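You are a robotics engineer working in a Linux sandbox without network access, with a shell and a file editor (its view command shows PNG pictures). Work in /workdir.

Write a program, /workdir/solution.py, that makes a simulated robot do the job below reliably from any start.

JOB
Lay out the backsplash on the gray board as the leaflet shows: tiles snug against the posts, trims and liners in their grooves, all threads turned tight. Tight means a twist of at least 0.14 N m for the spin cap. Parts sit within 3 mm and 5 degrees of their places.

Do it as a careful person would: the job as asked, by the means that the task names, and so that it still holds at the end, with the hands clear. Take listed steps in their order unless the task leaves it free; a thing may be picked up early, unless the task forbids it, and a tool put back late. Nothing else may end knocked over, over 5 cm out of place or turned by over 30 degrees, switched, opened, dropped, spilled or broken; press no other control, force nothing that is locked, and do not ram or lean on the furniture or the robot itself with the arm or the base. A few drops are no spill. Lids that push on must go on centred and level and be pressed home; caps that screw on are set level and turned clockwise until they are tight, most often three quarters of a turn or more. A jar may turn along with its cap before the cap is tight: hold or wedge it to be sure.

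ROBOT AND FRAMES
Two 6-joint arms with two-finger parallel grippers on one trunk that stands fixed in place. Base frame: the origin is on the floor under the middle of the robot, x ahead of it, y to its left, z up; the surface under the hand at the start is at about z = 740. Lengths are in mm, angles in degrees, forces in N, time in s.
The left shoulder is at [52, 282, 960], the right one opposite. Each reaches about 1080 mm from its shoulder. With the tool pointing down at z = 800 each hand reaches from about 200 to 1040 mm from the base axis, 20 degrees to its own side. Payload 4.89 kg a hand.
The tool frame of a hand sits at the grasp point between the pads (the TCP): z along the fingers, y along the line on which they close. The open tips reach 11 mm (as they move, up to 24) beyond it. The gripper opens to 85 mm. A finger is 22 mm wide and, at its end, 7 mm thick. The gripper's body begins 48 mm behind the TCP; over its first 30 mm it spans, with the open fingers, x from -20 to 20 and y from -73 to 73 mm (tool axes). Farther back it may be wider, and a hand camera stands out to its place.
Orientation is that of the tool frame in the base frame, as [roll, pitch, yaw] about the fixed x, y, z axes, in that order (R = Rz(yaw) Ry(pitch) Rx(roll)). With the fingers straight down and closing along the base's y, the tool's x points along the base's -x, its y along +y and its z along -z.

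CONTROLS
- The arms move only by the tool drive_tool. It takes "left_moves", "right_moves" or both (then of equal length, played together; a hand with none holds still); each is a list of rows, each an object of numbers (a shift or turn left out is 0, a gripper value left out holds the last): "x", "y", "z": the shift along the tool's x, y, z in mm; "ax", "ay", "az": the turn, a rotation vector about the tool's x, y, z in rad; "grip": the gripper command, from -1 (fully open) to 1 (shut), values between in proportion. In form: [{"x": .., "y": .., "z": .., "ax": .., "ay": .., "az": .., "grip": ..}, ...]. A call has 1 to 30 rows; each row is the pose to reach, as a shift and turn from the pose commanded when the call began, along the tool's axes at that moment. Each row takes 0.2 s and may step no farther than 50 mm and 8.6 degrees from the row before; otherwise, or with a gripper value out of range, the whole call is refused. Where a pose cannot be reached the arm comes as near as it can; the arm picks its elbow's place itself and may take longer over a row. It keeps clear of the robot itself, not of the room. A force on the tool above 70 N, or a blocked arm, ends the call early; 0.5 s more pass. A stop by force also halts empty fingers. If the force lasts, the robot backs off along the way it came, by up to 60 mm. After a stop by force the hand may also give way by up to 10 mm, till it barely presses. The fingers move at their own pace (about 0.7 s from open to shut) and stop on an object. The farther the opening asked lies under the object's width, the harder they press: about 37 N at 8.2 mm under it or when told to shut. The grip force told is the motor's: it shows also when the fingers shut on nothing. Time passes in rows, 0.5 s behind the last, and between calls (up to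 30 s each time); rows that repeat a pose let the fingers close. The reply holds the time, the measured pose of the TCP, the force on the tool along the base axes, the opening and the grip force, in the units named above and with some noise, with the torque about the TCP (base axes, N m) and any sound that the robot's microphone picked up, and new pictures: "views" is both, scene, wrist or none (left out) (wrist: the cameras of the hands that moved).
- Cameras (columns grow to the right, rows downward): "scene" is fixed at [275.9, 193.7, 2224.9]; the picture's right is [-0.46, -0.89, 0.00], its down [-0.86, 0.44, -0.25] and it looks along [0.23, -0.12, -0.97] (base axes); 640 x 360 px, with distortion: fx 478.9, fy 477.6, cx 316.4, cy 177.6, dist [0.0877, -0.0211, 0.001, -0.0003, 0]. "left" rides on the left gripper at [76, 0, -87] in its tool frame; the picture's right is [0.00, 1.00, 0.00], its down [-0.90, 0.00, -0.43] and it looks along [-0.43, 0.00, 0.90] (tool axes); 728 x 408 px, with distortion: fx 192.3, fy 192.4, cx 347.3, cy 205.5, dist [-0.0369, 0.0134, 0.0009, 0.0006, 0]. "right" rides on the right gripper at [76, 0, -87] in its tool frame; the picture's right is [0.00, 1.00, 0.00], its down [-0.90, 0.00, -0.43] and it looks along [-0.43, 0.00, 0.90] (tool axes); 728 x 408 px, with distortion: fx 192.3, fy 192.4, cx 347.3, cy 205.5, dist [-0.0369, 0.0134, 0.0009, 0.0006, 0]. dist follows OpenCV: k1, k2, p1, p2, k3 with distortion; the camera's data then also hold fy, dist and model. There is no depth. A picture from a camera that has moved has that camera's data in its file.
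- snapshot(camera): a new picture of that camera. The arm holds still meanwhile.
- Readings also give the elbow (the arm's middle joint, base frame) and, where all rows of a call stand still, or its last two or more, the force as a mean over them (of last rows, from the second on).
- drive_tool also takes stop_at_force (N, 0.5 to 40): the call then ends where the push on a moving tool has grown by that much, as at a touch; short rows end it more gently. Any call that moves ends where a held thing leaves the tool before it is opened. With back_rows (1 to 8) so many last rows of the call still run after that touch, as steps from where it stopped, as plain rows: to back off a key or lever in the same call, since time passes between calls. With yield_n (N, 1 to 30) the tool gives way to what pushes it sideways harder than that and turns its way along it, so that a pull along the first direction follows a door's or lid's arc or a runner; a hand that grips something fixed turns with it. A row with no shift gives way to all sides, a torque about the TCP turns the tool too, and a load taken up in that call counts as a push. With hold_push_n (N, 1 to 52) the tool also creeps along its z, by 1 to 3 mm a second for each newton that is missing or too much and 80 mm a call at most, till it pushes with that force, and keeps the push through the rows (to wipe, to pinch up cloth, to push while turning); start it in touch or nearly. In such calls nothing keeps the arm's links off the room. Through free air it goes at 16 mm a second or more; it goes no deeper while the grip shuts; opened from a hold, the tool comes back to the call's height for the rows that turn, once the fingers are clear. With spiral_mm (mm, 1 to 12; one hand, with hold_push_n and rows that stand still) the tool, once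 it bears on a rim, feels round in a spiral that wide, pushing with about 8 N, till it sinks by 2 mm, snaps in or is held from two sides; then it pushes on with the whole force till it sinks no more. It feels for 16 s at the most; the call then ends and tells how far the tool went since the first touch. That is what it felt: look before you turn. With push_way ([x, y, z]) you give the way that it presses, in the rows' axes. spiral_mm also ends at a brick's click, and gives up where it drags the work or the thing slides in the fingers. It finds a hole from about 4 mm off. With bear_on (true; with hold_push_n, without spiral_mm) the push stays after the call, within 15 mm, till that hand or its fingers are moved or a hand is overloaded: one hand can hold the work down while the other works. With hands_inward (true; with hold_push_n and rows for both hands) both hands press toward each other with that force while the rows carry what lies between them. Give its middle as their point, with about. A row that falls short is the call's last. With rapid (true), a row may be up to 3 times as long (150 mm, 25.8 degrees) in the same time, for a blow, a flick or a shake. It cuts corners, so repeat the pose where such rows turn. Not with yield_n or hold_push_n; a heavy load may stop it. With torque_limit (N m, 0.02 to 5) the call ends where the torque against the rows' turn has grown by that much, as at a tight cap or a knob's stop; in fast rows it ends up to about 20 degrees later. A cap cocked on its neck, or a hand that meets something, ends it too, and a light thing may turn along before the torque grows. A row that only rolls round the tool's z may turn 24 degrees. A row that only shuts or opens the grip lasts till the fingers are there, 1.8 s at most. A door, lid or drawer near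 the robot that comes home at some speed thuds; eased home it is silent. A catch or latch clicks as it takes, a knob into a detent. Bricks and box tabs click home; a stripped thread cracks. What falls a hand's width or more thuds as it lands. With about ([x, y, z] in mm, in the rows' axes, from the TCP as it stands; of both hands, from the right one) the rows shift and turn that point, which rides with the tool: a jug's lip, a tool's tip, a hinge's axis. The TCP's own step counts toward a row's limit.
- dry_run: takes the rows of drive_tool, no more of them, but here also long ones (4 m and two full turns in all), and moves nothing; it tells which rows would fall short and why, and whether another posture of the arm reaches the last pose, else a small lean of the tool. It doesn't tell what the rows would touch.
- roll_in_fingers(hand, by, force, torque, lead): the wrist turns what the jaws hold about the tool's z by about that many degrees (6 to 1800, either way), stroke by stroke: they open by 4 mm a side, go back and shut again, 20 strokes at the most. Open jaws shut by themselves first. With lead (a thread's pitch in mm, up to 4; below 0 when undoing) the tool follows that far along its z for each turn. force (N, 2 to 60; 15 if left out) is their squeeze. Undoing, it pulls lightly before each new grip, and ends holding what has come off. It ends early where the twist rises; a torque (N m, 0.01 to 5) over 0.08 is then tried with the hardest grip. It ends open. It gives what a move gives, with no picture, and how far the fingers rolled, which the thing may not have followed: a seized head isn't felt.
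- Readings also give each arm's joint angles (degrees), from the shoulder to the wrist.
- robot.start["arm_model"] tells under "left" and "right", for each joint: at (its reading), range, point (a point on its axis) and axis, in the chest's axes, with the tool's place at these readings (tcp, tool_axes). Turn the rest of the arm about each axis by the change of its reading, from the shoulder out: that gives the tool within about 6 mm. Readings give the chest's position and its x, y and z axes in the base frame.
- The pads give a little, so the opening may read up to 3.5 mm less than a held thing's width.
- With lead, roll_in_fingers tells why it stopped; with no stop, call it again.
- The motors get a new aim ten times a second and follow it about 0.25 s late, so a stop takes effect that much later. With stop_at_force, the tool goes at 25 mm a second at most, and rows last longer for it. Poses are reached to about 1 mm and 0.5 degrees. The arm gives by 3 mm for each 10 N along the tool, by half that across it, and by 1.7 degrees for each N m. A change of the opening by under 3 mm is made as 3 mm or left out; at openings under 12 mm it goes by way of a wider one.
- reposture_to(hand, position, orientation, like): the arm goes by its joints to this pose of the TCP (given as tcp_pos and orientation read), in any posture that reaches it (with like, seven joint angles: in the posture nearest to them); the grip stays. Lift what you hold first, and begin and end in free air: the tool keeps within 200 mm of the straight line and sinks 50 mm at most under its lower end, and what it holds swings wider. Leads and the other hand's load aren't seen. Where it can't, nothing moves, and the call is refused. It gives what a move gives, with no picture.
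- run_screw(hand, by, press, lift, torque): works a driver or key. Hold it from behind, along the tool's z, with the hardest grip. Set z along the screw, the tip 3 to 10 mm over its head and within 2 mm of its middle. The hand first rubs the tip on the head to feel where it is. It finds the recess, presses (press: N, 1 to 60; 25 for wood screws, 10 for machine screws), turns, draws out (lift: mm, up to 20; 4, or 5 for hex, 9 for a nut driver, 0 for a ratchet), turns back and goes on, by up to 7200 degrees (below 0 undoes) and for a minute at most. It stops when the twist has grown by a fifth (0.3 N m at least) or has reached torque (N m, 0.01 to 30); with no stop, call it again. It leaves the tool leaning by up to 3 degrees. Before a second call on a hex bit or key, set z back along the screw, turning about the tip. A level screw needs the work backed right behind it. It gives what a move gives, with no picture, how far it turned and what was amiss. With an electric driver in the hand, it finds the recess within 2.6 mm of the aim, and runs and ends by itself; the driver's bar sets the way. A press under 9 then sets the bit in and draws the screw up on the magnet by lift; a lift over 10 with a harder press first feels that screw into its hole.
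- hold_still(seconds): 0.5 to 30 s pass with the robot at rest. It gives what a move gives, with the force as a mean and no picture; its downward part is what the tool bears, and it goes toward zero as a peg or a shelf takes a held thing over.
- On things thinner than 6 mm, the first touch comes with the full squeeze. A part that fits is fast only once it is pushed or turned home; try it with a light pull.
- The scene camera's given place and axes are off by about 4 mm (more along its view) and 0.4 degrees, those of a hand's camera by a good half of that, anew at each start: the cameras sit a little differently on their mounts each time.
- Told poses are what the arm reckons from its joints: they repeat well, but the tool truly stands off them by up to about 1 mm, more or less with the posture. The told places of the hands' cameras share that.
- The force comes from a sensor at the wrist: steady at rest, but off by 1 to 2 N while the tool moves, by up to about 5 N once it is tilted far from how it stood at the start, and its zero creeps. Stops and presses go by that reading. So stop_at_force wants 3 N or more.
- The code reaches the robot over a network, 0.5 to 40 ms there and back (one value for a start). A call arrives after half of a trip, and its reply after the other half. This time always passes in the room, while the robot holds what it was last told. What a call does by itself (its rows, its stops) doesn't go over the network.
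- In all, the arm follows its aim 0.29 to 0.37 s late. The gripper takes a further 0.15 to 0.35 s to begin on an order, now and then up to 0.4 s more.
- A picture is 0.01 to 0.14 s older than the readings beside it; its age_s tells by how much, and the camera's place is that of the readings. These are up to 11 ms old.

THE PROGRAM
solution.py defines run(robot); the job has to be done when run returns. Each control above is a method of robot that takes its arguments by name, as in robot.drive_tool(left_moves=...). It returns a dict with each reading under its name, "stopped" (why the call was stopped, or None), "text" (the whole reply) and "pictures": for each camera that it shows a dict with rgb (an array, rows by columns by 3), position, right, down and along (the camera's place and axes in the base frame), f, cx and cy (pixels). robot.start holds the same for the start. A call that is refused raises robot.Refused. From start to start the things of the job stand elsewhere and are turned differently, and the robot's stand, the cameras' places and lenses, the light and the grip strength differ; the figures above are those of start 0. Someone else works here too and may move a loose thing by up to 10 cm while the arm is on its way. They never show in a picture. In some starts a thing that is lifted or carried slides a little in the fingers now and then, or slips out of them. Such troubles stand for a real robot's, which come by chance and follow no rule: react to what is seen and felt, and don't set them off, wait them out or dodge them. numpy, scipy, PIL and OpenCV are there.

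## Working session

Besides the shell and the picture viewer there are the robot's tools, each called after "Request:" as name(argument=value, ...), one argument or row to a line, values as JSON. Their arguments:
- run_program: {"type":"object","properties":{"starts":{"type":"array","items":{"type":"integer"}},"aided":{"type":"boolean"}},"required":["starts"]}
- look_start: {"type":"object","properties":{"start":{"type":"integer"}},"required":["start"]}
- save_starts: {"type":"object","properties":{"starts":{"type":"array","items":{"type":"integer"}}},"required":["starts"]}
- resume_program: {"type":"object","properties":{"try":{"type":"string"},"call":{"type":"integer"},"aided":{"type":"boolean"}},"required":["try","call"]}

Start 0 reads:
time_s: 0.0
left_tcp_pos: [602.8, 253.2, 981.8]
left_orientation: [-179.9, 0.1, 180.0]
left_wrist_force: [0.0, 0.0, 0.0]
left_wrist_torque: [0.0, 0.0, 0.0]
left_finger_gap: 85.2
left_grip_force: 0.1
left_joint angles: [3.4, 12.2, 0.0, 100.5, 112.8, 89.9, 3.4]
left_elbow: [149.9, 407.9, 1374.9]
right_tcp_pos: [588.0, -322.7, 993.5]
right_orientation: [-180.0, 0.0, -179.9]
right_wrist_force: [0.0, 0.0, 0.0]
right_wrist_torque: [0.0, 0.0, 0.0]
right_finger_gap: 85.2
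right_grip_force: 0.1
right_joint angles: [-4.0, 7.6, 0.0, 104.2, 111.8, 90.0, -4.1]
right_elbow: [117.1, -416.8, 1381.0]
chest position: [-0.0, -0.0, 960.1]
chest axes: [[1.0, 0.0, 0.0], [0.0, 1.0, 0.0], [0.0, 0.0, 1.0]]
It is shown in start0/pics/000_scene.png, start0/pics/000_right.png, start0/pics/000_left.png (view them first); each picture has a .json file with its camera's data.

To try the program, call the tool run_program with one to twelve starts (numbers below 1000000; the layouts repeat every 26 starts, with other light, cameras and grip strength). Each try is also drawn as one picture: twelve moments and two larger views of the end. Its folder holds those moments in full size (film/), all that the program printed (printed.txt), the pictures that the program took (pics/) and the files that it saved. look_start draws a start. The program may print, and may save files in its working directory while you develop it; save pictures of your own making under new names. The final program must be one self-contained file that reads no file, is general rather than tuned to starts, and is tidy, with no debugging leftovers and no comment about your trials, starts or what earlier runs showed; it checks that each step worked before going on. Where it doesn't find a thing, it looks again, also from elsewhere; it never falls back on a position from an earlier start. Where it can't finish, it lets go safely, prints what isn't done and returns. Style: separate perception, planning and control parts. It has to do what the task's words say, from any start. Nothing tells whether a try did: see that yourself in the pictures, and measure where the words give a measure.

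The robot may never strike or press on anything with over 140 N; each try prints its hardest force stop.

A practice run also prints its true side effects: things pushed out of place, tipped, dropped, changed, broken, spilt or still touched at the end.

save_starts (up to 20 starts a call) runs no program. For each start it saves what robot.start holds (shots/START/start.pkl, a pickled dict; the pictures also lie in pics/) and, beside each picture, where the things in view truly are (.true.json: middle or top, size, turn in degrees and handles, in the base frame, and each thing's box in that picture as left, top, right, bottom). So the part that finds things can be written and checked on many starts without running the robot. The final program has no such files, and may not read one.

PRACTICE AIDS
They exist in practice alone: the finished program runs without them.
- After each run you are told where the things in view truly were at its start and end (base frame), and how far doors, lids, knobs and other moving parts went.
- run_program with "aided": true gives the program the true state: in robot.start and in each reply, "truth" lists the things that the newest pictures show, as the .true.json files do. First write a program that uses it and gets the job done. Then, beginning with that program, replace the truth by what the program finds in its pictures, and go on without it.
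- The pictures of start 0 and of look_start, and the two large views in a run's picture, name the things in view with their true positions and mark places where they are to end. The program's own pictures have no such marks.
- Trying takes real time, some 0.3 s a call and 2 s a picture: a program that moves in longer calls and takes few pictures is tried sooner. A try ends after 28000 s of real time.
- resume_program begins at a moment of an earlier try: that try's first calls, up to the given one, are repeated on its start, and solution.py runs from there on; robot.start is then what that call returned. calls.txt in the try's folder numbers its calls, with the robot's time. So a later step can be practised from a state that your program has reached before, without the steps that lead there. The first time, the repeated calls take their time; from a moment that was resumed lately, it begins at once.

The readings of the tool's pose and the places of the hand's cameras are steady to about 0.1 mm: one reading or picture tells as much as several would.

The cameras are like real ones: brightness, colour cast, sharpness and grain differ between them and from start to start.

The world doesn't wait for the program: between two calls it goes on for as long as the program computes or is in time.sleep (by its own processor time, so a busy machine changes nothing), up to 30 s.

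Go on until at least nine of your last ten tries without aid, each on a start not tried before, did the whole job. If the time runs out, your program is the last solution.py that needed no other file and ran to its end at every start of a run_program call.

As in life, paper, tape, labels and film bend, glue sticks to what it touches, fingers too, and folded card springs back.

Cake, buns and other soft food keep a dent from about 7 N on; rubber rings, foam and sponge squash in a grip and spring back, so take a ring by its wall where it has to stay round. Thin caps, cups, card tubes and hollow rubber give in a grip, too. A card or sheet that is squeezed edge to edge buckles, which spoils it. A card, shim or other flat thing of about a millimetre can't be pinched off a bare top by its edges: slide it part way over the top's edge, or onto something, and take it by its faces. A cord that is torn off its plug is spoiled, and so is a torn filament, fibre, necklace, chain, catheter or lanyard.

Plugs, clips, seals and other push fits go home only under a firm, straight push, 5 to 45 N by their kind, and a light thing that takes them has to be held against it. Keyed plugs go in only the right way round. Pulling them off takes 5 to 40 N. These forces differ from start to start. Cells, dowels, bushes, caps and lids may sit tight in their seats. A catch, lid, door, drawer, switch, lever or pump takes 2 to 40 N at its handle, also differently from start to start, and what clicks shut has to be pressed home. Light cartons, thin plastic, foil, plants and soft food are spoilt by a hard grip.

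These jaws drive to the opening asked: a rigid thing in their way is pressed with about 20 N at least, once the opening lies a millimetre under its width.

```bash
cd /workdir; ls -laR . | head -50; nproc; free -g; python3 -c "import cv2, scipy, numpy; print(cv2.__version__, scipy.__version__, numpy.__version__)"
```

```text
.:
total 16
drwxr-xr-x  4 agent agent 4096 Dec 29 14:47 .
drwxr-xr-x 22 root  root  4096 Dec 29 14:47 ..
drwxr-xr-x  2 agent agent 4096 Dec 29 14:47 pics
drwxr-xr-x  3 agent agent 4096 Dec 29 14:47 start0

./pics:
total 8
drwxr-xr-x 2 agent agent 4096 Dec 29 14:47 .
drwxr-xr-x 4 agent agent 4096 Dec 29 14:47 ..

./start0:
total 12
drwxr-xr-x 3 agent agent 4096 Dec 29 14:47 .
drwxr-xr-x 4 agent agent 4096 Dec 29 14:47 ..
drwxr-xr-x 2 agent agent 4096 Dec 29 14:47 pics

./start0/pics:
total 1060
drwxr-xr-x 2 agent agent   4096 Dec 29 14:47 .
drwxr-xr-x 3 agent agent   4096 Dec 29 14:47 ..
-rw-r--r-- 1 agent agent    269 Jan  1  1970 000_left.json
-rw-r--r-- 1 agent agent 334854 Jan  1  1970 000_left.png
-rw-r--r-- 1 agent agent    273 Jan  1  1970 000_right.json
-rw-r--r-- 1 agent agent 383440 Jan  1  1970 000_right.png
-rw-r--r-- 1 agent agent    275 Jan  1  1970 000_scene.json
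-rw-r--r-- 1 agent agent 343855 Jan  1  1970 000_scene.png
2
               total        used        free      shared  buff/cache   available
Mem:               3           0           3           0           0           3
Swap:              0           0           0
4.12.0 1.16.1 2.3.5
```

View /workdir/start0/pics/000_scene.png

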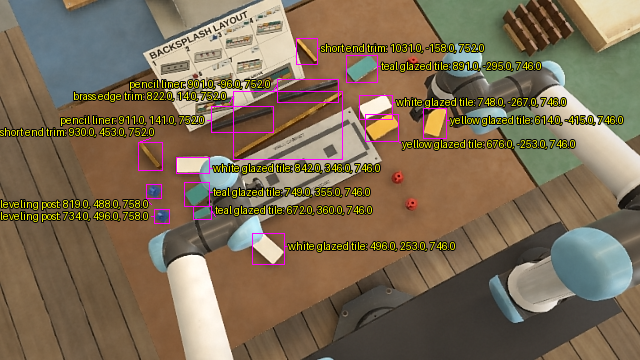

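View /workdir/start0/pics/000_right.png

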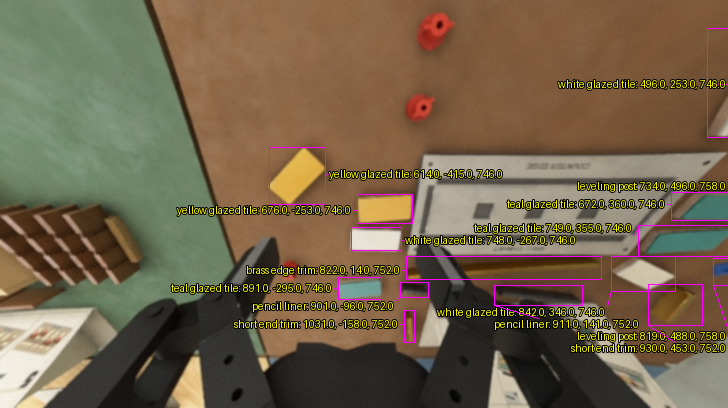

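View /workdir/start0/pics/000_left.png

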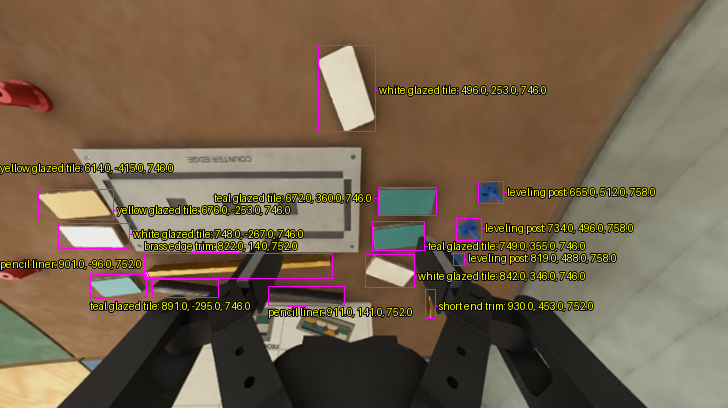

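Request:
save_starts(
  starts=[0,1,2,3,4,5,6,7,8,9,10,11,12],
)

```text
shots/0: start.pkl, pics/000_scene.true.json, pics/000_right.true.json, pics/000_left.true.json
shots/1: start.pkl, pics/000_scene.true.json, pics/000_right.true.json, pics/000_left.true.json
shots/2: start.pkl, pics/000_scene.true.json, pics/000_right.true.json, pics/000_left.true.json
shots/3: start.pkl, pics/000_scene.true.json, pics/000_right.true.json, pics/000_left.true.json
shots/4: start.pkl, pics/000_scene.true.json, pics/000_right.true.json, pics/000_left.true.json
shots/5: start.pkl, pics/000_scene.true.json, pics/000_right.true.json, pics/000_left.true.json
shots/6: start.pkl, pics/000_scene.true.json, pics/000_right.true.json, pics/000_left.true.json
shots/7: start.pkl, pics/000_scene.true.json, pics/000_right.true.json, pics/000_left.true.json
shots/8: start.pkl, pics/000_scene.true.json, pics/000_right.true.json, pics/000_left.true.json
shots/9: start.pkl, pics/000_scene.true.json, pics/000_right.true.json, pics/000_left.true.json
shots/10: start.pkl, pics/000_scene.true.json, pics/000_right.true.json, pics/000_left.true.json
shots/11: start.pkl, pics/000_scene.true.json, pics/000_right.true.json, pics/000_left.true.json
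shots/12: start.pkl, pics/000_scene.true.json, pics/000_right.true.json, pics/000_left.true.json
```

```bash
cd /workdir; cat start0/pics/*.json; ls -R shots | head -40; ls pics | head
```

```text
{"position": [526.8, 252.3, 1068.9], "right": [0.0002, 1.0, -0.0021], "down": [0.902, 0.0007, 0.4317], "along": [0.4317, -0.002, -0.902], "f": 192.3, "cx": 347.3, "cy": 205.5, "fy": 192.4, "dist": [-0.0369, 0.0134, 0.0009, 0.0006, 0], "model": "radial", "age_s": 0.054}{"position": [512.8, -322.9, 1079.9], "right": [-0.0012, 1.0, -0.0001], "down": [0.9026, 0.0011, 0.4304], "along": [0.4304, 0.0004, -0.9026], "f": 192.3, "cx": 347.3, "cy": 205.5, "fy": 192.4, "dist": [-0.0369, 0.0134, 0.0009, 0.0006, 0], "model": "radial", "age_s": 0.026}{"position": [275.9, 193.7, 2224.9], "right": [-0.4563, -0.8898, 0.0], "down": [-0.8607, 0.4413, -0.2538], "along": [0.2258, -0.1158, -0.9673], "f": 478.9, "cx": 316.4, "cy": 177.6, "fy": 477.6, "dist": [0.0877, -0.0211, 0.001, -0.0003, 0], "model": "radial", "age_s": 0.031}shots:
0
1
10
11
12
2
3
4
5
6
7
8
9

shots/0:
pics
start.pkl

shots/0/pics:
000_left.json
000_left.png
000_left.true.json
000_right.json
000_right.png
000_right.true.json
000_scene.json
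000_scene.png
000_scene.true.json

shots/1:
pics
start.pkl

shots/1/pics:
000_left.json
000_left.png
000_left.true.json
000_right.json
000_right.png
```

Request:
save_starts(
  starts=[13,14,15,16,17,18,19,20,21,22,23,24,25],
)

```text
shots/13: start.pkl, pics/000_scene.true.json, pics/000_right.true.json, pics/000_left.true.json
shots/14: start.pkl, pics/000_scene.true.json, pics/000_right.true.json, pics/000_left.true.json
shots/15: start.pkl, pics/000_scene.true.json, pics/000_right.true.json, pics/000_left.true.json
shots/16: start.pkl, pics/000_scene.true.json, pics/000_right.true.json, pics/000_left.true.json
shots/17: start.pkl, pics/000_scene.true.json, pics/000_right.true.json, pics/000_left.true.json
shots/18: start.pkl, pics/000_scene.true.json, pics/000_right.true.json, pics/000_left.true.json
shots/19: start.pkl, pics/000_scene.true.json, pics/000_right.true.json, pics/000_left.true.json
shots/20: start.pkl, pics/000_scene.true.json, pics/000_right.true.json, pics/000_left.true.json
shots/21: start.pkl, pics/000_scene.true.json, pics/000_right.true.json, pics/000_left.true.json
shots/22: start.pkl, pics/000_scene.true.json, pics/000_right.true.json, pics/000_left.true.json
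shots/23: start.pkl, pics/000_scene.true.json, pics/000_right.true.json, pics/000_left.true.json
shots/24: start.pkl, pics/000_scene.true.json, pics/000_right.true.json, pics/000_left.true.json
shots/25: start.pkl, pics/000_scene.true.json, pics/000_right.true.json, pics/000_left.true.json
```

```bash
cd /workdir; python3 -c "
import json,pickle
d=json.load(open('shots/0/pics/000_scene.true.json'))
print(type(d))
if isinstance(d,dict):
    for k,v in d.items():
        if isinstance(v,list):
            print(k)
            for x in v: print('  ',x)
        else: print(k,v)
else:
    for x in d: print(x)
s=pickle.load(open('shots/0/start.pkl','rb'))
for k,v in s.items():
    if k!='pictures': print(k,':',v)
for k,v in s['pictures'].items(): print(k,{a:(b if a!='rgb' else b.shape) for a,b in v.items()})
"
```

```text
<class 'dict'>
time_s 0.0
things
   {'name': 'leveling post', 'centre': [655.0, 512.0, 758.0], 'size': [34.0, 34.0, 37.0], 'yaw': -70.0, 'tilt': 0, 'foot_top_z': [740.0, 777.0]}
   {'name': 'leveling post', 'centre': [734.0, 496.0, 758.0], 'size': [34.0, 34.0, 37.0], 'yaw': 127.0, 'tilt': 0, 'foot_top_z': [740.0, 777.0], 'box': [154, 209, 169, 223]}
   {'name': 'leveling post', 'centre': [819.0, 488.0, 758.0], 'size': [34.0, 34.0, 37.0], 'yaw': -54.0, 'tilt': 0, 'foot_top_z': [740.0, 777.0], 'box': [146, 184, 161, 198]}
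   {'name': 'teal glazed tile', 'centre': [672.0, 360.0, 746.0], 'size': [100.0, 50.0, 12.0], 'yaw': -90.0, 'tilt': 0, 'foot_top_z': [740.0, 752.0], 'box': [193, 206, 211, 219]}
   {'name': 'white glazed tile', 'centre': [748.0, -267.0, 746.0], 'size': [100.0, 50.0, 12.0], 'yaw': 88.0, 'tilt': 0, 'foot_top_z': [740.0, 752.0], 'box': [359, 95, 392, 119]}
   {'name': 'white glazed tile', 'centre': [496.0, 253.0, 746.0], 'size': [100.0, 50.0, 12.0], 'yaw': 21.0, 'tilt': 0, 'foot_top_z': [740.0, 752.0], 'box': [252, 233, 284, 264]}
   {'name': 'yellow glazed tile', 'centre': [676.0, -253.0, 746.0], 'size': [100.0, 50.0, 12.0], 'yaw': -85.0, 'tilt': 0, 'foot_top_z': [740.0, 752.0], 'box': [365, 114, 398, 141]}
   {'name': 'white glazed tile', 'centre': [842.0, 346.0, 746.0], 'size': [100.0, 50.0, 12.0], 'yaw': 64.0, 'tilt': 0, 'foot_top_z': [740.0, 752.0], 'box': [176, 157, 209, 173]}
   {'name': 'yellow glazed tile', 'centre': [614.0, -415.0, 746.0], 'size': [100.0, 50.0, 12.0], 'yaw': 134.0, 'tilt': 0, 'foot_top_z': [740.0, 752.0], 'box': [423, 108, 446, 138]}
   {'name': 'teal glazed tile', 'centre': [749.0, 355.0, 746.0], 'size': [100.0, 50.0, 12.0], 'yaw': -82.0, 'tilt': 0, 'foot_top_z': [740.0, 752.0], 'box': [184, 182, 209, 206]}
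   {'name': 'teal glazed tile', 'centre': [891.0, -295.0, 746.0], 'size': [100.0, 50.0, 12.0], 'yaw': -82.0, 'tilt': 0, 'foot_top_z': [740.0, 752.0], 'box': [346, 55, 377, 82]}
   {'name': 'brass edge trim', 'centre': [822.0, 14.0, 752.0], 'size': [409.0, 12.0, 24.0], 'yaw': -85.0, 'tilt': 0, 'foot_top_z': [740.0, 764.0], 'box': [233, 91, 342, 159]}
   {'name': 'pencil liner', 'centre': [911.0, 141.0, 752.0], 'size': [203.0, 16.0, 24.0], 'yaw': -99.0, 'tilt': 0, 'foot_top_z': [740.0, 764.0], 'box': [211, 106, 273, 132]}
   {'name': 'short end trim', 'centre': [930.0, 453.0, 752.0], 'size': [103.0, 12.0, 24.0], 'yaw': -168.0, 'tilt': 0, 'foot_top_z': [740.0, 764.0], 'box': [138, 142, 162, 170]}
   {'name': 'pencil liner', 'centre': [901.0, -96.0, 752.0], 'size': [203.0, 16.0, 24.0], 'yaw': -100.0, 'tilt': 0, 'foot_top_z': [740.0, 764.0], 'box': [277, 79, 338, 102]}
   {'name': 'short end trim', 'centre': [1031.0, -158.0, 752.0], 'size': [103.0, 12.0, 24.0], 'yaw': 11.0, 'tilt': 0, 'foot_top_z': [740.0, 764.0], 'box': [296, 38, 317, 64]}
stopped : None
text : time_s: 0.0
left_tcp_pos: [602.8, 253.2, 981.8]
left_orientation: [-179.9, 0.1, 180.0]
left_wrist_force: [0.0, 0.0, 0.0]
left_wrist_torque: [0.0, 0.0, 0.0]
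left_finger_gap: 85.2
left_grip_force: 0.1
left_joint angles: [3.4, 12.2, 0.0, 100.5, 112.8, 89.9, 3.4]
left_elbow: [149.9, 407.9, 1374.9]
right_tcp_pos: [588.0, -322.7, 993.5]
right_orientation: [-180.0, 0.0, -179.9]
right_wrist_force: [0.0, 0.0, 0.0]
right_wrist_torque: [0.0, 0.0, 0.0]
right_finger_gap: 85.2
right_grip_force: 0.1
right_joint angles: [-4.0, 7.6, 0.0, 104.2, 111.8, 90.0, -4.1]
right_elbow: [117.1, -416.8, 1381.0]
chest position: [-0.0, -0.0, 960.1]
chest axes: [[1.0, 0.0, 0.0], [0.0, 1.0, 0.0], [0.0, 0.0, 1.0]]
time_s : 0.0
left_tcp_pos : [602.8, 253.2, 981.8]
left_orientation : [-179.9, 0.1, 180.0]
left_wrist_force : [0.0, 0.0, 0.0]
left_wrist_torque : [0.0, 0.0, 0.0]
left_finger_gap : 85.2
left_grip_force : 0.1
left_joint angles : [3.4, 12.2, 0.0, 100.5, 112.8, 89.9, 3.4]
left_elbow : [149.9, 407.9, 1374.9]
right_tcp_pos : [588.0, -322.7, 993.5]
right_orientation : [-180.0, 0.0, -179.9]
right_wrist_force : [0.0, 0.0, 0.0]
right_wrist_torque : [0.0, 0.0, 0.0]
right_finger_gap : 85.2
right_grip_force : 0.1
right_joint angles : [-4.0, 7.6, 0.0, 104.2, 111.8, 90.0, -4.1]
right_elbow : [117.1, -416.8, 1381.0]
chest position : [-0.0, -0.0, 960.1]
chest axes : [[1.0, 0.0, 0.0], [0.0, 1.0, 0.0], [0.0, 0.0, 1.0]]
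arm_model : {'left': {'at': [3.41, 12.24, 0.0, 100.48, 112.8, 89.93, 3.42], 'range': [[-170.0, 170.0], [-95.0, 112.0], [0.0, 0.0], [2.0, 164.0], [-66.0, 273.0], [-170.0, 170.0], [-175.0, 175.0]], 'point': [[60.0, 420.0, 0.0], [51.8, 282.2, 0.0], [51.8, 282.2, 0.0], [149.5, 407.6, 415.3], [510.5, 386.1, 263.9], [502.9, 259.3, 263.9], [602.8, 253.3, 164.1]], 'axis': [[0.0, 0.0, -1.0], [0.0595, 0.9982, 0.0], [0.0, 0.0, 0.0], [0.0595, 0.9982, 0.0], [-0.0595, -0.9982, 0.0], [0.9982, -0.0595, 0.0014], [-0.0013, 0.0013, 1.0]], 'slides': [False, False, False, False, False, False, False], 'tcp': [603.0, 253.1, 22.0], 'tool_axes': [[-1.0, -0.0002, -0.0013], [-0.0002, 1.0, -0.0013], [0.0013, -0.0013, -1.0]]}, 'right': {'at': [-4.03, 7.59, 0.0, 104.23, 111.8, 89.96, -4.12], 'range': [[-170.0, 170.0], [-95.0, 112.0], [0.0, 0.0], [2.0, 164.0], [-66.0, 273.0], [-170.0, 170.0], [-175.0, 175.0]], 'point': [[60.0, -420.0, 0.0], [69.7, -282.3, 0.0], [69.7, -282.3, 0.0], [116.5, -417.0, 421.3], [479.5, -442.5, 275.5], [488.4, -315.8, 275.5], [588.2, -322.8, 175.5]], 'axis': [[0.0, 0.0, 1.0], [0.0702, 0.9975, 0.0], [0.0, 0.0, 0.0], [0.0702, 0.9975, 0.0], [-0.0702, -0.9975, 0.0], [-0.9975, 0.0702, 0.0004], [-0.0003, 0.0007, -1.0]], 'slides': [False, False, False, False, False, False, False], 'tcp': [588.1, -322.7, 33.5], 'tool_axes': [[-1.0, -0.0016, 0.0003], [-0.0016, 1.0, 0.0007], [-0.0003, 0.0007, -1.0]]}}
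scene {'position': array([ 275.9,  193.7, 2224.9]), 'right': array([-0.4563, -0.8898,  0.    ]), 'down': array([-0.8607,  0.4413, -0.2538]), 'along': array([ 0.2258, -0.1158, -0.9673]), 'f': 478.9, 'cx': 316.4, 'cy': 177.6, 'fy': 477.6, 'dist': array([ 0.0877, -0.0211,  0.001 , -0.0003,  0.    ]), 'model': 'radial', 'age_s': 0.031, 'rgb': (360, 640, 3)}
right {'position': array([ 512.8, -322.9, 1079.9]), 'right': array([-1.2e-03,  1.0e+00, -1.0e-04]), 'down': array([0.9026, 0.0011, 0.4304]), 'along': array([ 4.304e-01,  4.000e-04, -9.026e-01]), 'f': 192.3, 'cx': 347.3, 'cy': 205.5, 'fy': 192.4, 'dist': array([-0.0369,  0.0134,  0.0009,  0.0006,  0.    ]), 'model': 'radial', 'age_s': 0.026, 'rgb': (408, 728, 3)}
left {'position': array([ 526.8,  252.3, 1068.9]), 'right': array([ 2.0e-04,  1.0e+00, -2.1e-03]), 'down': array([9.020e-01, 7.000e-04, 4.317e-01]), 'along': array([ 0.4317, -0.002 , -0.902 ]), 'f': 192.3, 'cx': 347.3, 'cy': 205.5, 'fy': 192.4, 'dist': array([-0.0369,  0.0134,  0.0009,  0.0006,  0.    ]), 'model': 'radial', 'age_s': 0.054, 'rgb': (408, 728, 3)}
```

```bash
cd /workdir; mkdir -p dev tmp; cat > dev/mont.py <<'E'
import pickle,cv2,numpy as np,sys
def load(s): return pickle.load(open(f'/workdir/shots/{s}/start.pkl','rb'))
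if __name__=='__main__':
    for k in range(0,26,6):
        ims=[]
        for s in range(k,k+6):
            if s<26:
                im=load(s)['pictures']['scene']['rgb'][...,::-1].copy()
                cv2.putText(im,str(s),(5,25),0,0.9,(0,0,255),2)
            else: im=np.zeros((360,640,3),np.uint8)
            ims.append(im)
        cv2.imwrite(f'/workdir/tmp/m{k}.png',np.vstack([np.hstack(ims[i:i+2]) for i in (0,2,4)]))
E
python3 dev/mont.py; python3 - <<'E'
import cv2,pickle
s=pickle.load(open('/workdir/shots/0/start.pkl','rb'))
im=s['pictures']['scene']['rgb'][...,::-1]
cv2.imwrite('/workdir/tmp/a.png',cv2.resize(im[0:280,120:470],None,fx=4,fy=4,interpolation=cv2.INTER_CUBIC))
E
```

```text
(no output)
```

View /workdir/tmp/a.png

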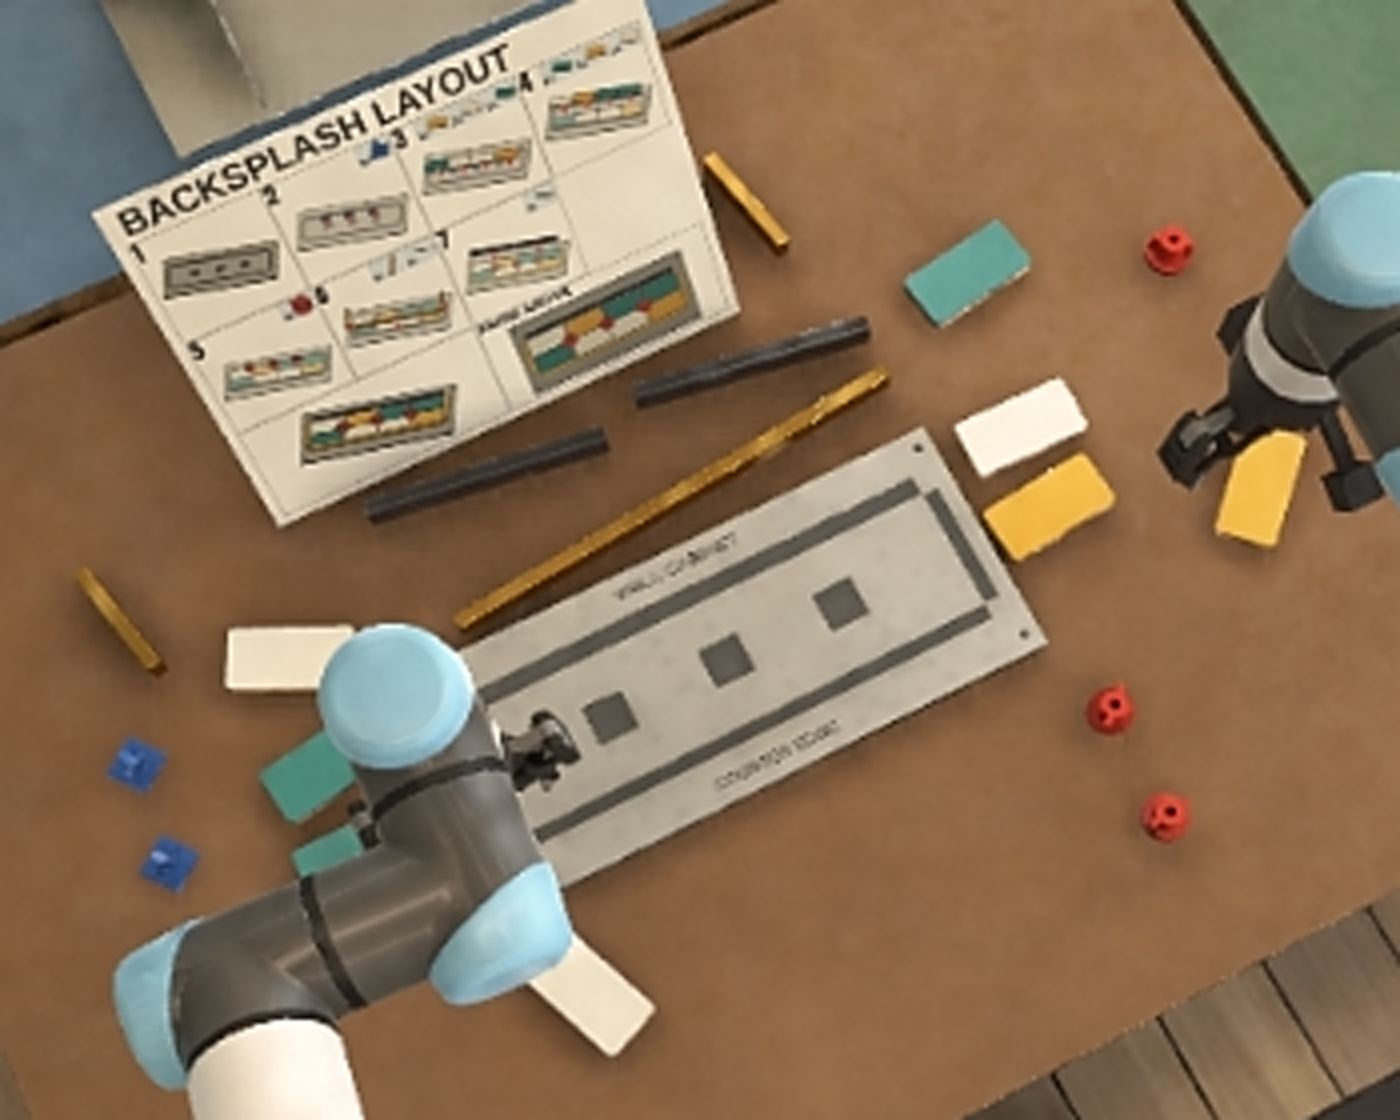

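View /workdir/tmp/m0.png

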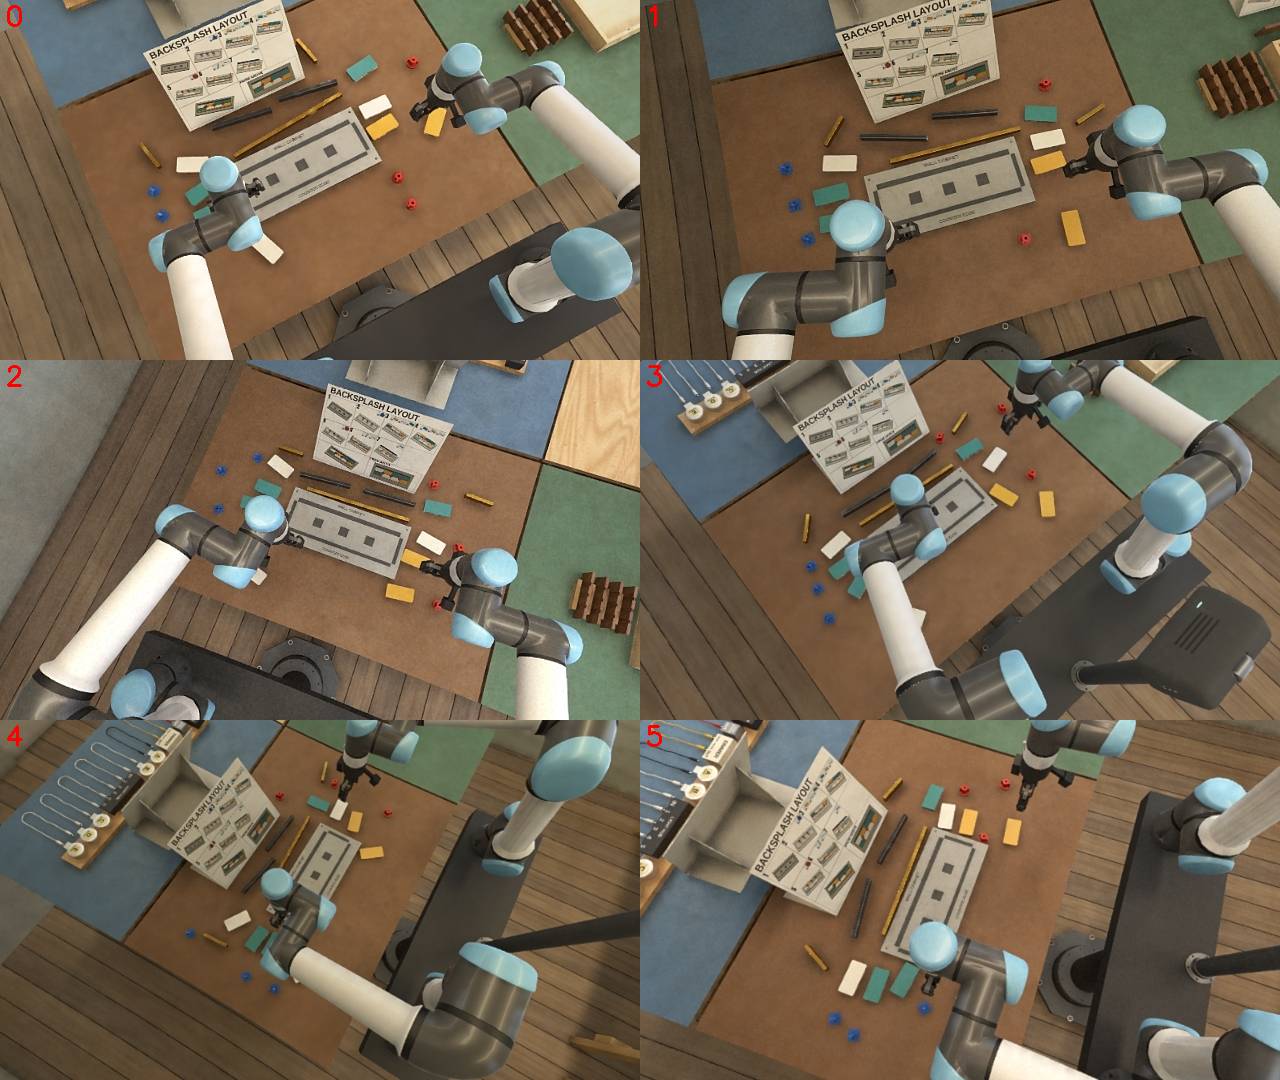

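View /workdir/tmp/m6.png

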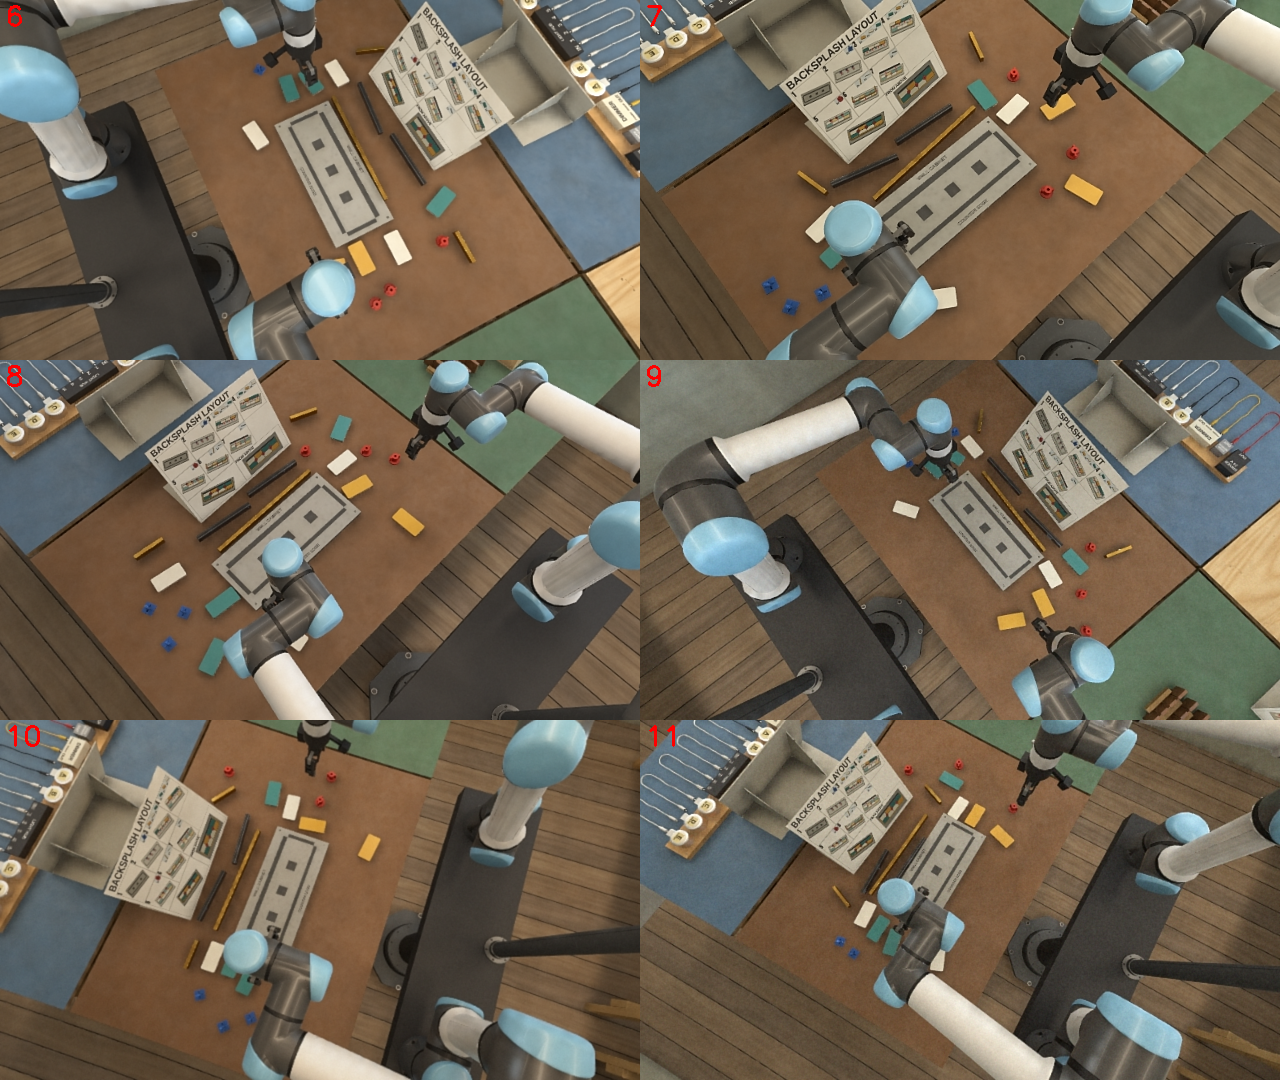

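```bash
cd /workdir; python3 - <<'E'
import json,pickle,numpy as np,collections
D=collections.defaultdict(list)
for s in range(26):
    th={}
    for c in('scene','left','right'):
        for t in json.load(open(f'shots/{s}/pics/000_{c}.true.json'))['things']:
            th[(t['name'],tuple(t['centre']))]=t
    st=pickle.load(open(f'shots/{s}/start.pkl','rb'))
    p=st['pictures']
    print(s,len(th),st['left_tcp_pos'],st['right_tcp_pos'],st['chest position'],p['scene']['position'],p['scene']['f'],p['left']['f'],p['left']['rgb'].shape,p['scene']['rgb'].shape,p['left']['model'])
    for k,t in th.items(): D[t['name']].append(t['centre']+[t['yaw'],t['tilt']]+t['size'])
for k,v in D.items():
    v=np.array(v);print(k,len(v),v.min(0),v.max(0))
E
```

```text
0 16 [602.8, 253.2, 981.8] [588.0, -322.7, 993.5] [-0.0, -0.0, 960.1] [ 275.9  193.7 2224.9] 478.9 192.3 (408, 728, 3) (360, 640, 3) radial
1 16 [536.4, 162.4, 1061.2] [583.5, -334.4, 993.8] [-0.1, 0.1, 959.8] [ 413.7   40.8 1954.7] 415.8 192.3 (408, 728, 3) (360, 640, 3) radial
2 16 [582.3, 207.0, 1052.6] [642.8, -259.0, 1031.8] [0.1, 0.2, 960.1] [ 457.5   48.6 1973.5] 328.6 192.3 (408, 728, 3) (360, 640, 3) radial
3 16 [543.9, 137.1, 1033.8] [608.9, -323.8, 1053.2] [0.1, 0.1, 960.2] [ 143.2  325.4 2220.3] 435.3 192.3 (408, 728, 3) (360, 640, 3) radial
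4 16 [609.6, 269.2, 978.7] [636.3, -224.9, 1014.8] [-0.1, -0.1, 960.1] [ 421.   424.1 1910.8] 286.7 192.3 (408, 728, 3) (360, 640, 3) radial
5 16 [618.4, 277.3, 1040.1] [560.0, -236.0, 1036.9] [0.1, -0.2, 960.1] [ 550.9  350.3 1864.8] 345.9 192.3 (408, 728, 3) (360, 640, 3) radial
6 16 [694.2, 270.9, 1022.8] [498.7, -256.9, 1080.3] [-0.0, 0.1, 960.0] [ 496.1 -224.4 1892. ] 350.9 192.3 (408, 728, 3) (360, 640, 3) radial
7 16 [636.5, 246.8, 1061.7] [666.5, -306.2, 1043.0] [0.0, 0.1, 960.0] [ 446.5  224.7 1927.6] 431.3 192.3 (408, 728, 3) (360, 640, 3) radial
8 16 [518.4, 212.8, 1065.1] [568.8, -350.4, 1042.2] [0.1, -0.2, 960.0] [ 265.   375.6 2199.2] 478.9 192.3 (408, 728, 3) (360, 640, 3) radial
9 16 [681.0, 237.8, 1037.4] [597.5, -359.9, 1028.9] [-0.0, 0.1, 959.9] [ 464.7 -118.3 1932. ] 303.3 192.3 (408, 728, 3) (360, 640, 3) radial
10 16 [594.9, 270.7, 1072.8] [673.5, -336.2, 1019.4] [0.1, -0.0, 959.8] [ 464.3  254.7 1933.1] 326.6 192.3 (408, 728, 3) (360, 640, 3) radial
11 16 [660.9, 250.6, 1015.6] [549.0, -247.8, 1079.2] [-0.2, 0.0, 960.1] [ 491.6  291.1 1878.5] 282.9 192.3 (408, 728, 3) (360, 640, 3) radial
12 16 [534.1, 169.7, 1038.4] [601.1, -459.1, 1071.0] [0.2, -0.2, 960.1] [ 395.7  -58.4 1972.2] 303.3 192.3 (408, 728, 3) (360, 640, 3) radial
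13 16 [649.6, 339.6, 1059.6] [628.3, -295.0, 1020.4] [-0.0, -0.1, 959.8] [ 196.8   36.1 2217.4] 478.9 192.3 (408, 728, 3) (360, 640, 3) radial
14 16 [652.6, 175.5, 991.4] [508.4, -312.2, 1058.5] [0.1, 0.1, 960.1] [ 449.4 -189.4 1926.7] 302.7 192.3 (408, 728, 3) (360, 640, 3) radial
15 16 [544.3, 133.5, 1016.5] [549.9, -406.3, 983.7] [-0.1, -0.1, 959.9] [ 470.6  117.8 1916.5] 357.2 192.3 (408, 728, 3) (360, 640, 3) radial
16 16 [540.8, 145.5, 1034.3] [627.5, -379.2, 1022.6] [-0.1, -0.0, 960.0] [ 438.4  198.8 1945.3] 445.5 192.3 (408, 728, 3) (360, 640, 3) radial
17 16 [637.8, 194.2, 1016.5] [611.3, -408.0, 1062.2] [-0.2, 0.3, 960.1] [ 529.3 -331.4 1871.8] 313.0 192.3 (408, 728, 3) (360, 640, 3) radial
18 16 [588.5, 235.9, 1026.6] [570.8, -217.4, 1005.4] [0.0, 0.0, 960.0] [ 429.5  288.6 1962.5] 321.1 192.3 (408, 728, 3) (360, 640, 3) radial
19 16 [539.3, 152.8, 1022.5] [633.1, -331.6, 1016.9] [0.1, 0.0, 959.9] [ 315.9   16.  1837.3] 375.0 192.3 (408, 728, 3) (360, 640, 3) radial
20 16 [594.6, 81.7, 1064.7] [688.8, -380.3, 980.4] [0.2, 0.1, 960.0] [ 166.   343.7 2231. ] 478.9 192.3 (408, 728, 3) (360, 640, 3) radial
21 16 [699.4, 216.0, 996.8] [526.0, -307.8, 1052.6] [-0.1, 0.1, 959.7] [ 339.9 -435.  2216.3] 478.9 192.3 (408, 728, 3) (360, 640, 3) radial
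22 16 [655.8, 151.0, 1014.2] [623.2, -395.7, 1071.0] [-0.1, 0.0, 959.8] [ 569.8 -405.7 1886.4] 324.7 192.3 (408, 728, 3) (360, 640, 3) radial
23 16 [541.3, 144.0, 990.5] [528.5, -336.4, 1067.9] [0.2, -0.2, 960.1] [ 492.9  326.  1888.2] 296.0 192.3 (408, 728, 3) (360, 640, 3) radial
24 16 [555.6, 69.5, 1069.9] [560.2, -384.3, 1052.4] [0.0, 0.1, 959.9] [ 448.8   25.5 1921.6] 360.3 192.3 (408, 728, 3) (360, 640, 3) radial
25 16 [550.0, 109.0, 1044.4] [594.5, -379.6, 1084.4] [0.0, 0.2, 960.0] [ 464.8   22.9 1977.7] 393.8 192.3 (408, 728, 3) (360, 640, 3) radial
leveling post 78 [ 539.  297.  758. -174.    0.   34.   34.   37.] [989. 606. 758. 171.   0.  34.  34.  37.]
teal glazed tile 78 [ 612. -433.  746. -177.    0.  100.   50.   12.] [951. 453. 746. 179.   0. 100.  50.  12.]
white glazed tile 78 [ 385. -461.  746. -170.    0.  100.   50.   12.] [926. 552. 746. 173.   0. 100.  50.  12.]
yellow glazed tile 52 [ 405. -597.  746. -178.    0.  100.   50.   12.] [ 729. -114.  746.  164.    0.  100.   50.   12.]
brass edge trim 26 [ 771. -103.  752.  -96.    0.  409.   12.   24.] [898.  89. 752.  83.   0. 409.  12.  24.]
pencil liner 52 [ 841. -207.  752. -106.    0.  203.   16.   24.] [962. 240. 752. 100.   0. 203.  16.  24.]
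short end trim 52 [ 786. -596.  752. -180.    0.  103.   12.   24.] [1073.  493.  752.  178.    0.  103.   12.   24.]
```

```bash
cd /workdir; cat > dev/base.py <<'E'
import numpy as np, cv2, pickle
from scipy.spatial.transform import Rotation as Rot
def rpy(o): return Rot.from_euler('xyz',o,degrees=True).as_matrix()
DOWN=np.diag([-1.,1,-1])
def Rz(a): return Rot.from_euler('z',a,degrees=True).as_matrix()
def Ry(a): return Rot.from_euler('y',a,degrees=True).as_matrix()
def Rx(a): return Rot.from_euler('x',a,degrees=True).as_matrix()
class B:
    def __init__(s,robot):
        s.r=robot; s.last=dict(robot.start); s.n=0; s.log=[]
    def pose(s,h): return np.array(s.last[h+'_tcp_pos']),rpy(s.last[h+'_orientation'])
    def upd(s,r):
        s.last.update(r); return r
    def move(s,h,p,R=None,step=45,grip=None,hold=1,**kw):
        p0,R0=s.pose(h)
        if R is None: R=R0
        d=R0.T@(np.array(p,float)-p0); rv=Rot.from_matrix(R0.T@R).as_rotvec()
        n=int(max(1,np.ceil(np.linalg.norm(d)/step),np.ceil(np.degrees(np.linalg.norm(rv))/8)))
        rows=[]
        for i in list(range(1,n+1))+[n]*hold:
            t=i/n
            row=dict(zip(('x','y','z','ax','ay','az'),map(float,np.r_[d*t,rv*t])))
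            if grip is not None: row['grip']=grip
            rows.append(row)
        r=s.upd(s.r.drive_tool(**{h+'_moves':rows[:30]},**kw))
        if len(rows)>30 and not r['stopped']: return s.move(h,p,R,step,grip,hold,**kw)
        print('move',h,np.round(p,1),'->',r[h+'_tcp_pos'],r[h+'_orientation'],'F',r[h+'_wrist_force'],'T',r[h+'_wrist_torque'],'gap',r[h+'_finger_gap'],r[h+'_grip_force'],r['stopped'],r['time_s'])
        return r
    def snap(s,c,name=None):
        r=s.upd(s.r.snapshot(camera=c)); p=r['pictures'][c]
        s.n+=1
        pickle.dump(r,open(f'snap_{name or s.n}.pkl','wb'))
        return p
E
cat dev/base.py > solution.py; cat >> solution.py <<'E'
def run(robot):
    b=B(robot)
    print(robot.start.keys())
    print(robot.start.get('truth'))
    r=b.move('right',[560,-420,1000],DOWN); print(r['text']); print(r.keys())
    b.move('left',[560,420,1000],DOWN)
    b.snap('scene','scene')
    b.move('left',[700,20,930],DOWN); b.snap('left','board')
    b.move('left',[700,20,830],DOWN); b.snap('left','board2')
    b.move('left',[800,20,1050],DOWN); b.snap('left','l0')
    R=Ry(-45)@DOWN
    r=b.move('left',[900,20,1040],R); b.snap('left','l1'); print(r['text'])
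    r=b.move('left',[900,120,1000],R); b.snap('left','l2')
    r=b.move('left',[900,-80,1000],R); b.snap('left','l3')
    b.move('left',[700,300,1000],DOWN)
    b.move('left',[734,496,900],DOWN); b.snap('left','p0')
    b.move('left',[734,496,810],DOWN); b.snap('left','p1')
    b.move('left',[650,496,810],Ry(-25)@DOWN); b.snap('left','p2')
    b.move('right',[470,-210,900],DOWN); b.snap('right','c0')
    b.move('right',[470,-210,810],DOWN); b.snap('right','c1')
    b.move('right',[420,-210,810],Ry(-25)@DOWN); b.snap('right','c2')
E
```

```text
(no output)
```

Request:
run_program(
  starts=[0],
  aided=true,
)

```text
start 0: the program ran to its end; ended at 29 s after 28 calls; force stops 0; side effects: none; picture: runs/003_start0/film.png
truly, at the start (base frame, mm): leveling post middle [655.0, 512.0, 758.0], turned -70.0 degrees; leveling post middle [734.0, 496.0, 758.0], turned 127.0 degrees; leveling post middle [819.0, 488.0, 758.0], turned -54.0 degrees; teal glazed tile middle [672.0, 360.0, 746.0], turned -90.0 degrees; white glazed tile middle [748.0, -267.0, 746.0], turned 88.0 degrees; white glazed tile middle [496.0, 253.0, 746.0], turned 21.0 degrees; yellow glazed tile middle [676.0, -253.0, 746.0], turned -85.0 degrees; white glazed tile middle [842.0, 346.0, 746.0], turned 64.0 degrees; yellow glazed tile middle [614.0, -415.0, 746.0], turned 134.0 degrees; teal glazed tile middle [749.0, 355.0, 746.0], turned -82.0 degrees; teal glazed tile middle [891.0, -295.0, 746.0], turned -82.0 degrees; brass edge trim middle [822.0, 14.0, 752.0], turned -85.0 degrees; pencil liner middle [911.0, 141.0, 752.0], turned -99.0 degrees; short end trim middle [930.0, 453.0, 752.0], turned -168.0 degrees; pencil liner middle [901.0, -96.0, 752.0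], turned -100.0 degrees; short end trim middle [1031.0, -158.0, 752.0], turned 11.0 degrees
truly, at the end (base frame, mm): leveling post middle [655.0, 512.0, 758.0], turned -70.0 degrees; leveling post middle [734.0, 496.0, 758.0], turned 127.0 degrees; leveling post middle [819.0, 488.0, 758.0], turned -54.0 degrees; teal glazed tile middle [672.0, 360.0, 746.0], turned -90.0 degrees; white glazed tile middle [748.0, -267.0, 746.0], turned 88.0 degrees; white glazed tile middle [496.0, 253.0, 746.0], turned 21.0 degrees; yellow glazed tile middle [676.0, -253.0, 746.0], turned -85.0 degrees; white glazed tile middle [842.0, 346.0, 746.0], turned 64.0 degrees; yellow glazed tile middle [614.0, -415.0, 746.0], turned 134.0 degrees; teal glazed tile middle [749.0, 355.0, 746.0], turned -82.0 degrees; teal glazed tile middle [891.0, -295.0, 746.0], turned -82.0 degrees; brass edge trim middle [822.0, 14.0, 752.0], turned -85.0 degrees; pencil liner middle [911.0, 141.0, 752.0], turned -99.0 degrees; short end trim middle [930.0, 453.0, 752.0], turned -168.0 degrees; pencil liner middle [901.0, -96.0, 752.0], turned -100.0 degrees; short end trim middle [1031.0, -158.0, 752.0], turned 11.0 degrees
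80.0] F [-0.1, 0.7, -0.2] T [-0.1, 0.0, -0.01] gap 85.2 0.0 None 6.1
move left [700  20 830] -> [700.3, 19.8, 830.2] [-179.6, -0.1, -180.0] F [0.2, -0.2, -0.7] T [0.02, 0.02, 0.01] gap 85.2 0.0 None 7.7
move left [ 800   20 1050] -> [799.8, 19.2, 1050.2] [179.7, -0.1, -179.9] F [0.5, 0.4, -0.3] T [-0.06, 0.07, 0.0] gap 85.2 0.0 None 9.8
move left [ 900   20 1040] -> [899.7, 20.2, 1039.9] [-179.8, 45.0, -179.9] F [-3.3, 0.2, -0.7] T [-0.06, -0.4, 0.01] gap 85.2 0.0 None 11.9
time_s: 11.9
left_tcp_pos: [899.7, 20.2, 1039.9]
left_orientation: [-179.8, 45.0, -179.9]
left_wrist_force: [-3.3, 0.2, -0.7]
left_wrist_torque: [-0.06, -0.4, 0.01]
left_finger_gap: 85.2
left_grip_force: 0.0
left_joint angles: [20.9, 48.0, 0.0, 57.1, 148.1, 104.5, 15.2]
left_elbow: [352.0, 300.8, 1245.0]
right_tcp_pos: [560.0, -419.9, 999.8]
right_orientation: [-180.0, 0.0, -179.9]
right_wrist_force: [0.4, -0.2, 0.4]
right_wrist_torque: [0.02, 0.06, -0.02]
right_finger_gap: 85.2
right_grip_force: 0.0
right_joint angles: [-15.6, 2.3, 0.0, 109.1, 111.4, 90.0, -15.6]
right_elbow: [78.1, -418.1, 1385.0]
left joints allow a turn about the tool's z of: [190.0, -160.0]
chest position: [-0.0, -0.0, 960.1]
chest axes: [[1.0, 0.0, 0.0], [0.0, 1.0, 0.0], [0.0, 0.0, 1.0]]
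move left [ 900  120 1000] -> [900.4, 120.0, 1000.6] [179.9, 45.2, 179.9] F [-2.2, 0.3, -0.6] T [-0.07, -0.28, -0.01] gap 85.2 0.1 None 13.5
move left [ 900  -80 1000] -> [899.8, -80.8, 999.1] [-179.9, 44.8, -179.8] F [-2.5, 0.4, -0.5] T [-0.08, -0.3, -0.02] gap 85.2 0.1 None 15.6
move left [ 700  300 1000] -> [701.0, 301.2, 1000.2] [180.0, 0.2, 180.0] F [-0.1, -0.3, -0.3] T [0.03, -0.01, -0.01] gap 85.2 0.1 None 18.5
move left [734 496 900] -> [734.3, 496.5, 900.6] [179.9, 0.2, 179.9] F [0.2, 0.2, 0.6] T [-0.02, 0.02, -0.01] gap 85.2 0.0 None 20.4
move left [734 496 810] -> [734.1, 494.6, 810.0] [180.0, -0.2, 179.9] F [0.1, -0.2, -0.1] T [0.03, 0.01, 0.0] gap 85.2 0.0 None 21.9
move left [650 496 810] -> [649.7, 497.0, 809.8] [180.0, 24.9, 179.9] F [-1.6, 1.1, -1.1] T [-0.15, -0.28, -0.05] gap 85.2 0.1 None 23.6
move right [ 470 -210  900] -> [470.6, -209.5, 899.9] [-180.0, 0.0, -179.9] F [-0.2, -0.8, 0.4] T [0.09, -0.03, -0.01] gap 85.2 0.0 None 25.7
move right [ 470 -210  810] -> [469.9, -210.5, 810.4] [-180.0, -0.1, -179.9] F [-0.1, -0.1, 0.7] T [0.01, -0.02, -0.01] gap 85.2 0.0 None 27.0
move right [ 420 -210  810] -> [420.2, -209.4, 809.7] [-180.0, 25.1, 179.8] F [1.0, -0.3, -1.1] T [0.05, 0.03, 0.02] gap 85.2 0.1 None 28.7
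```

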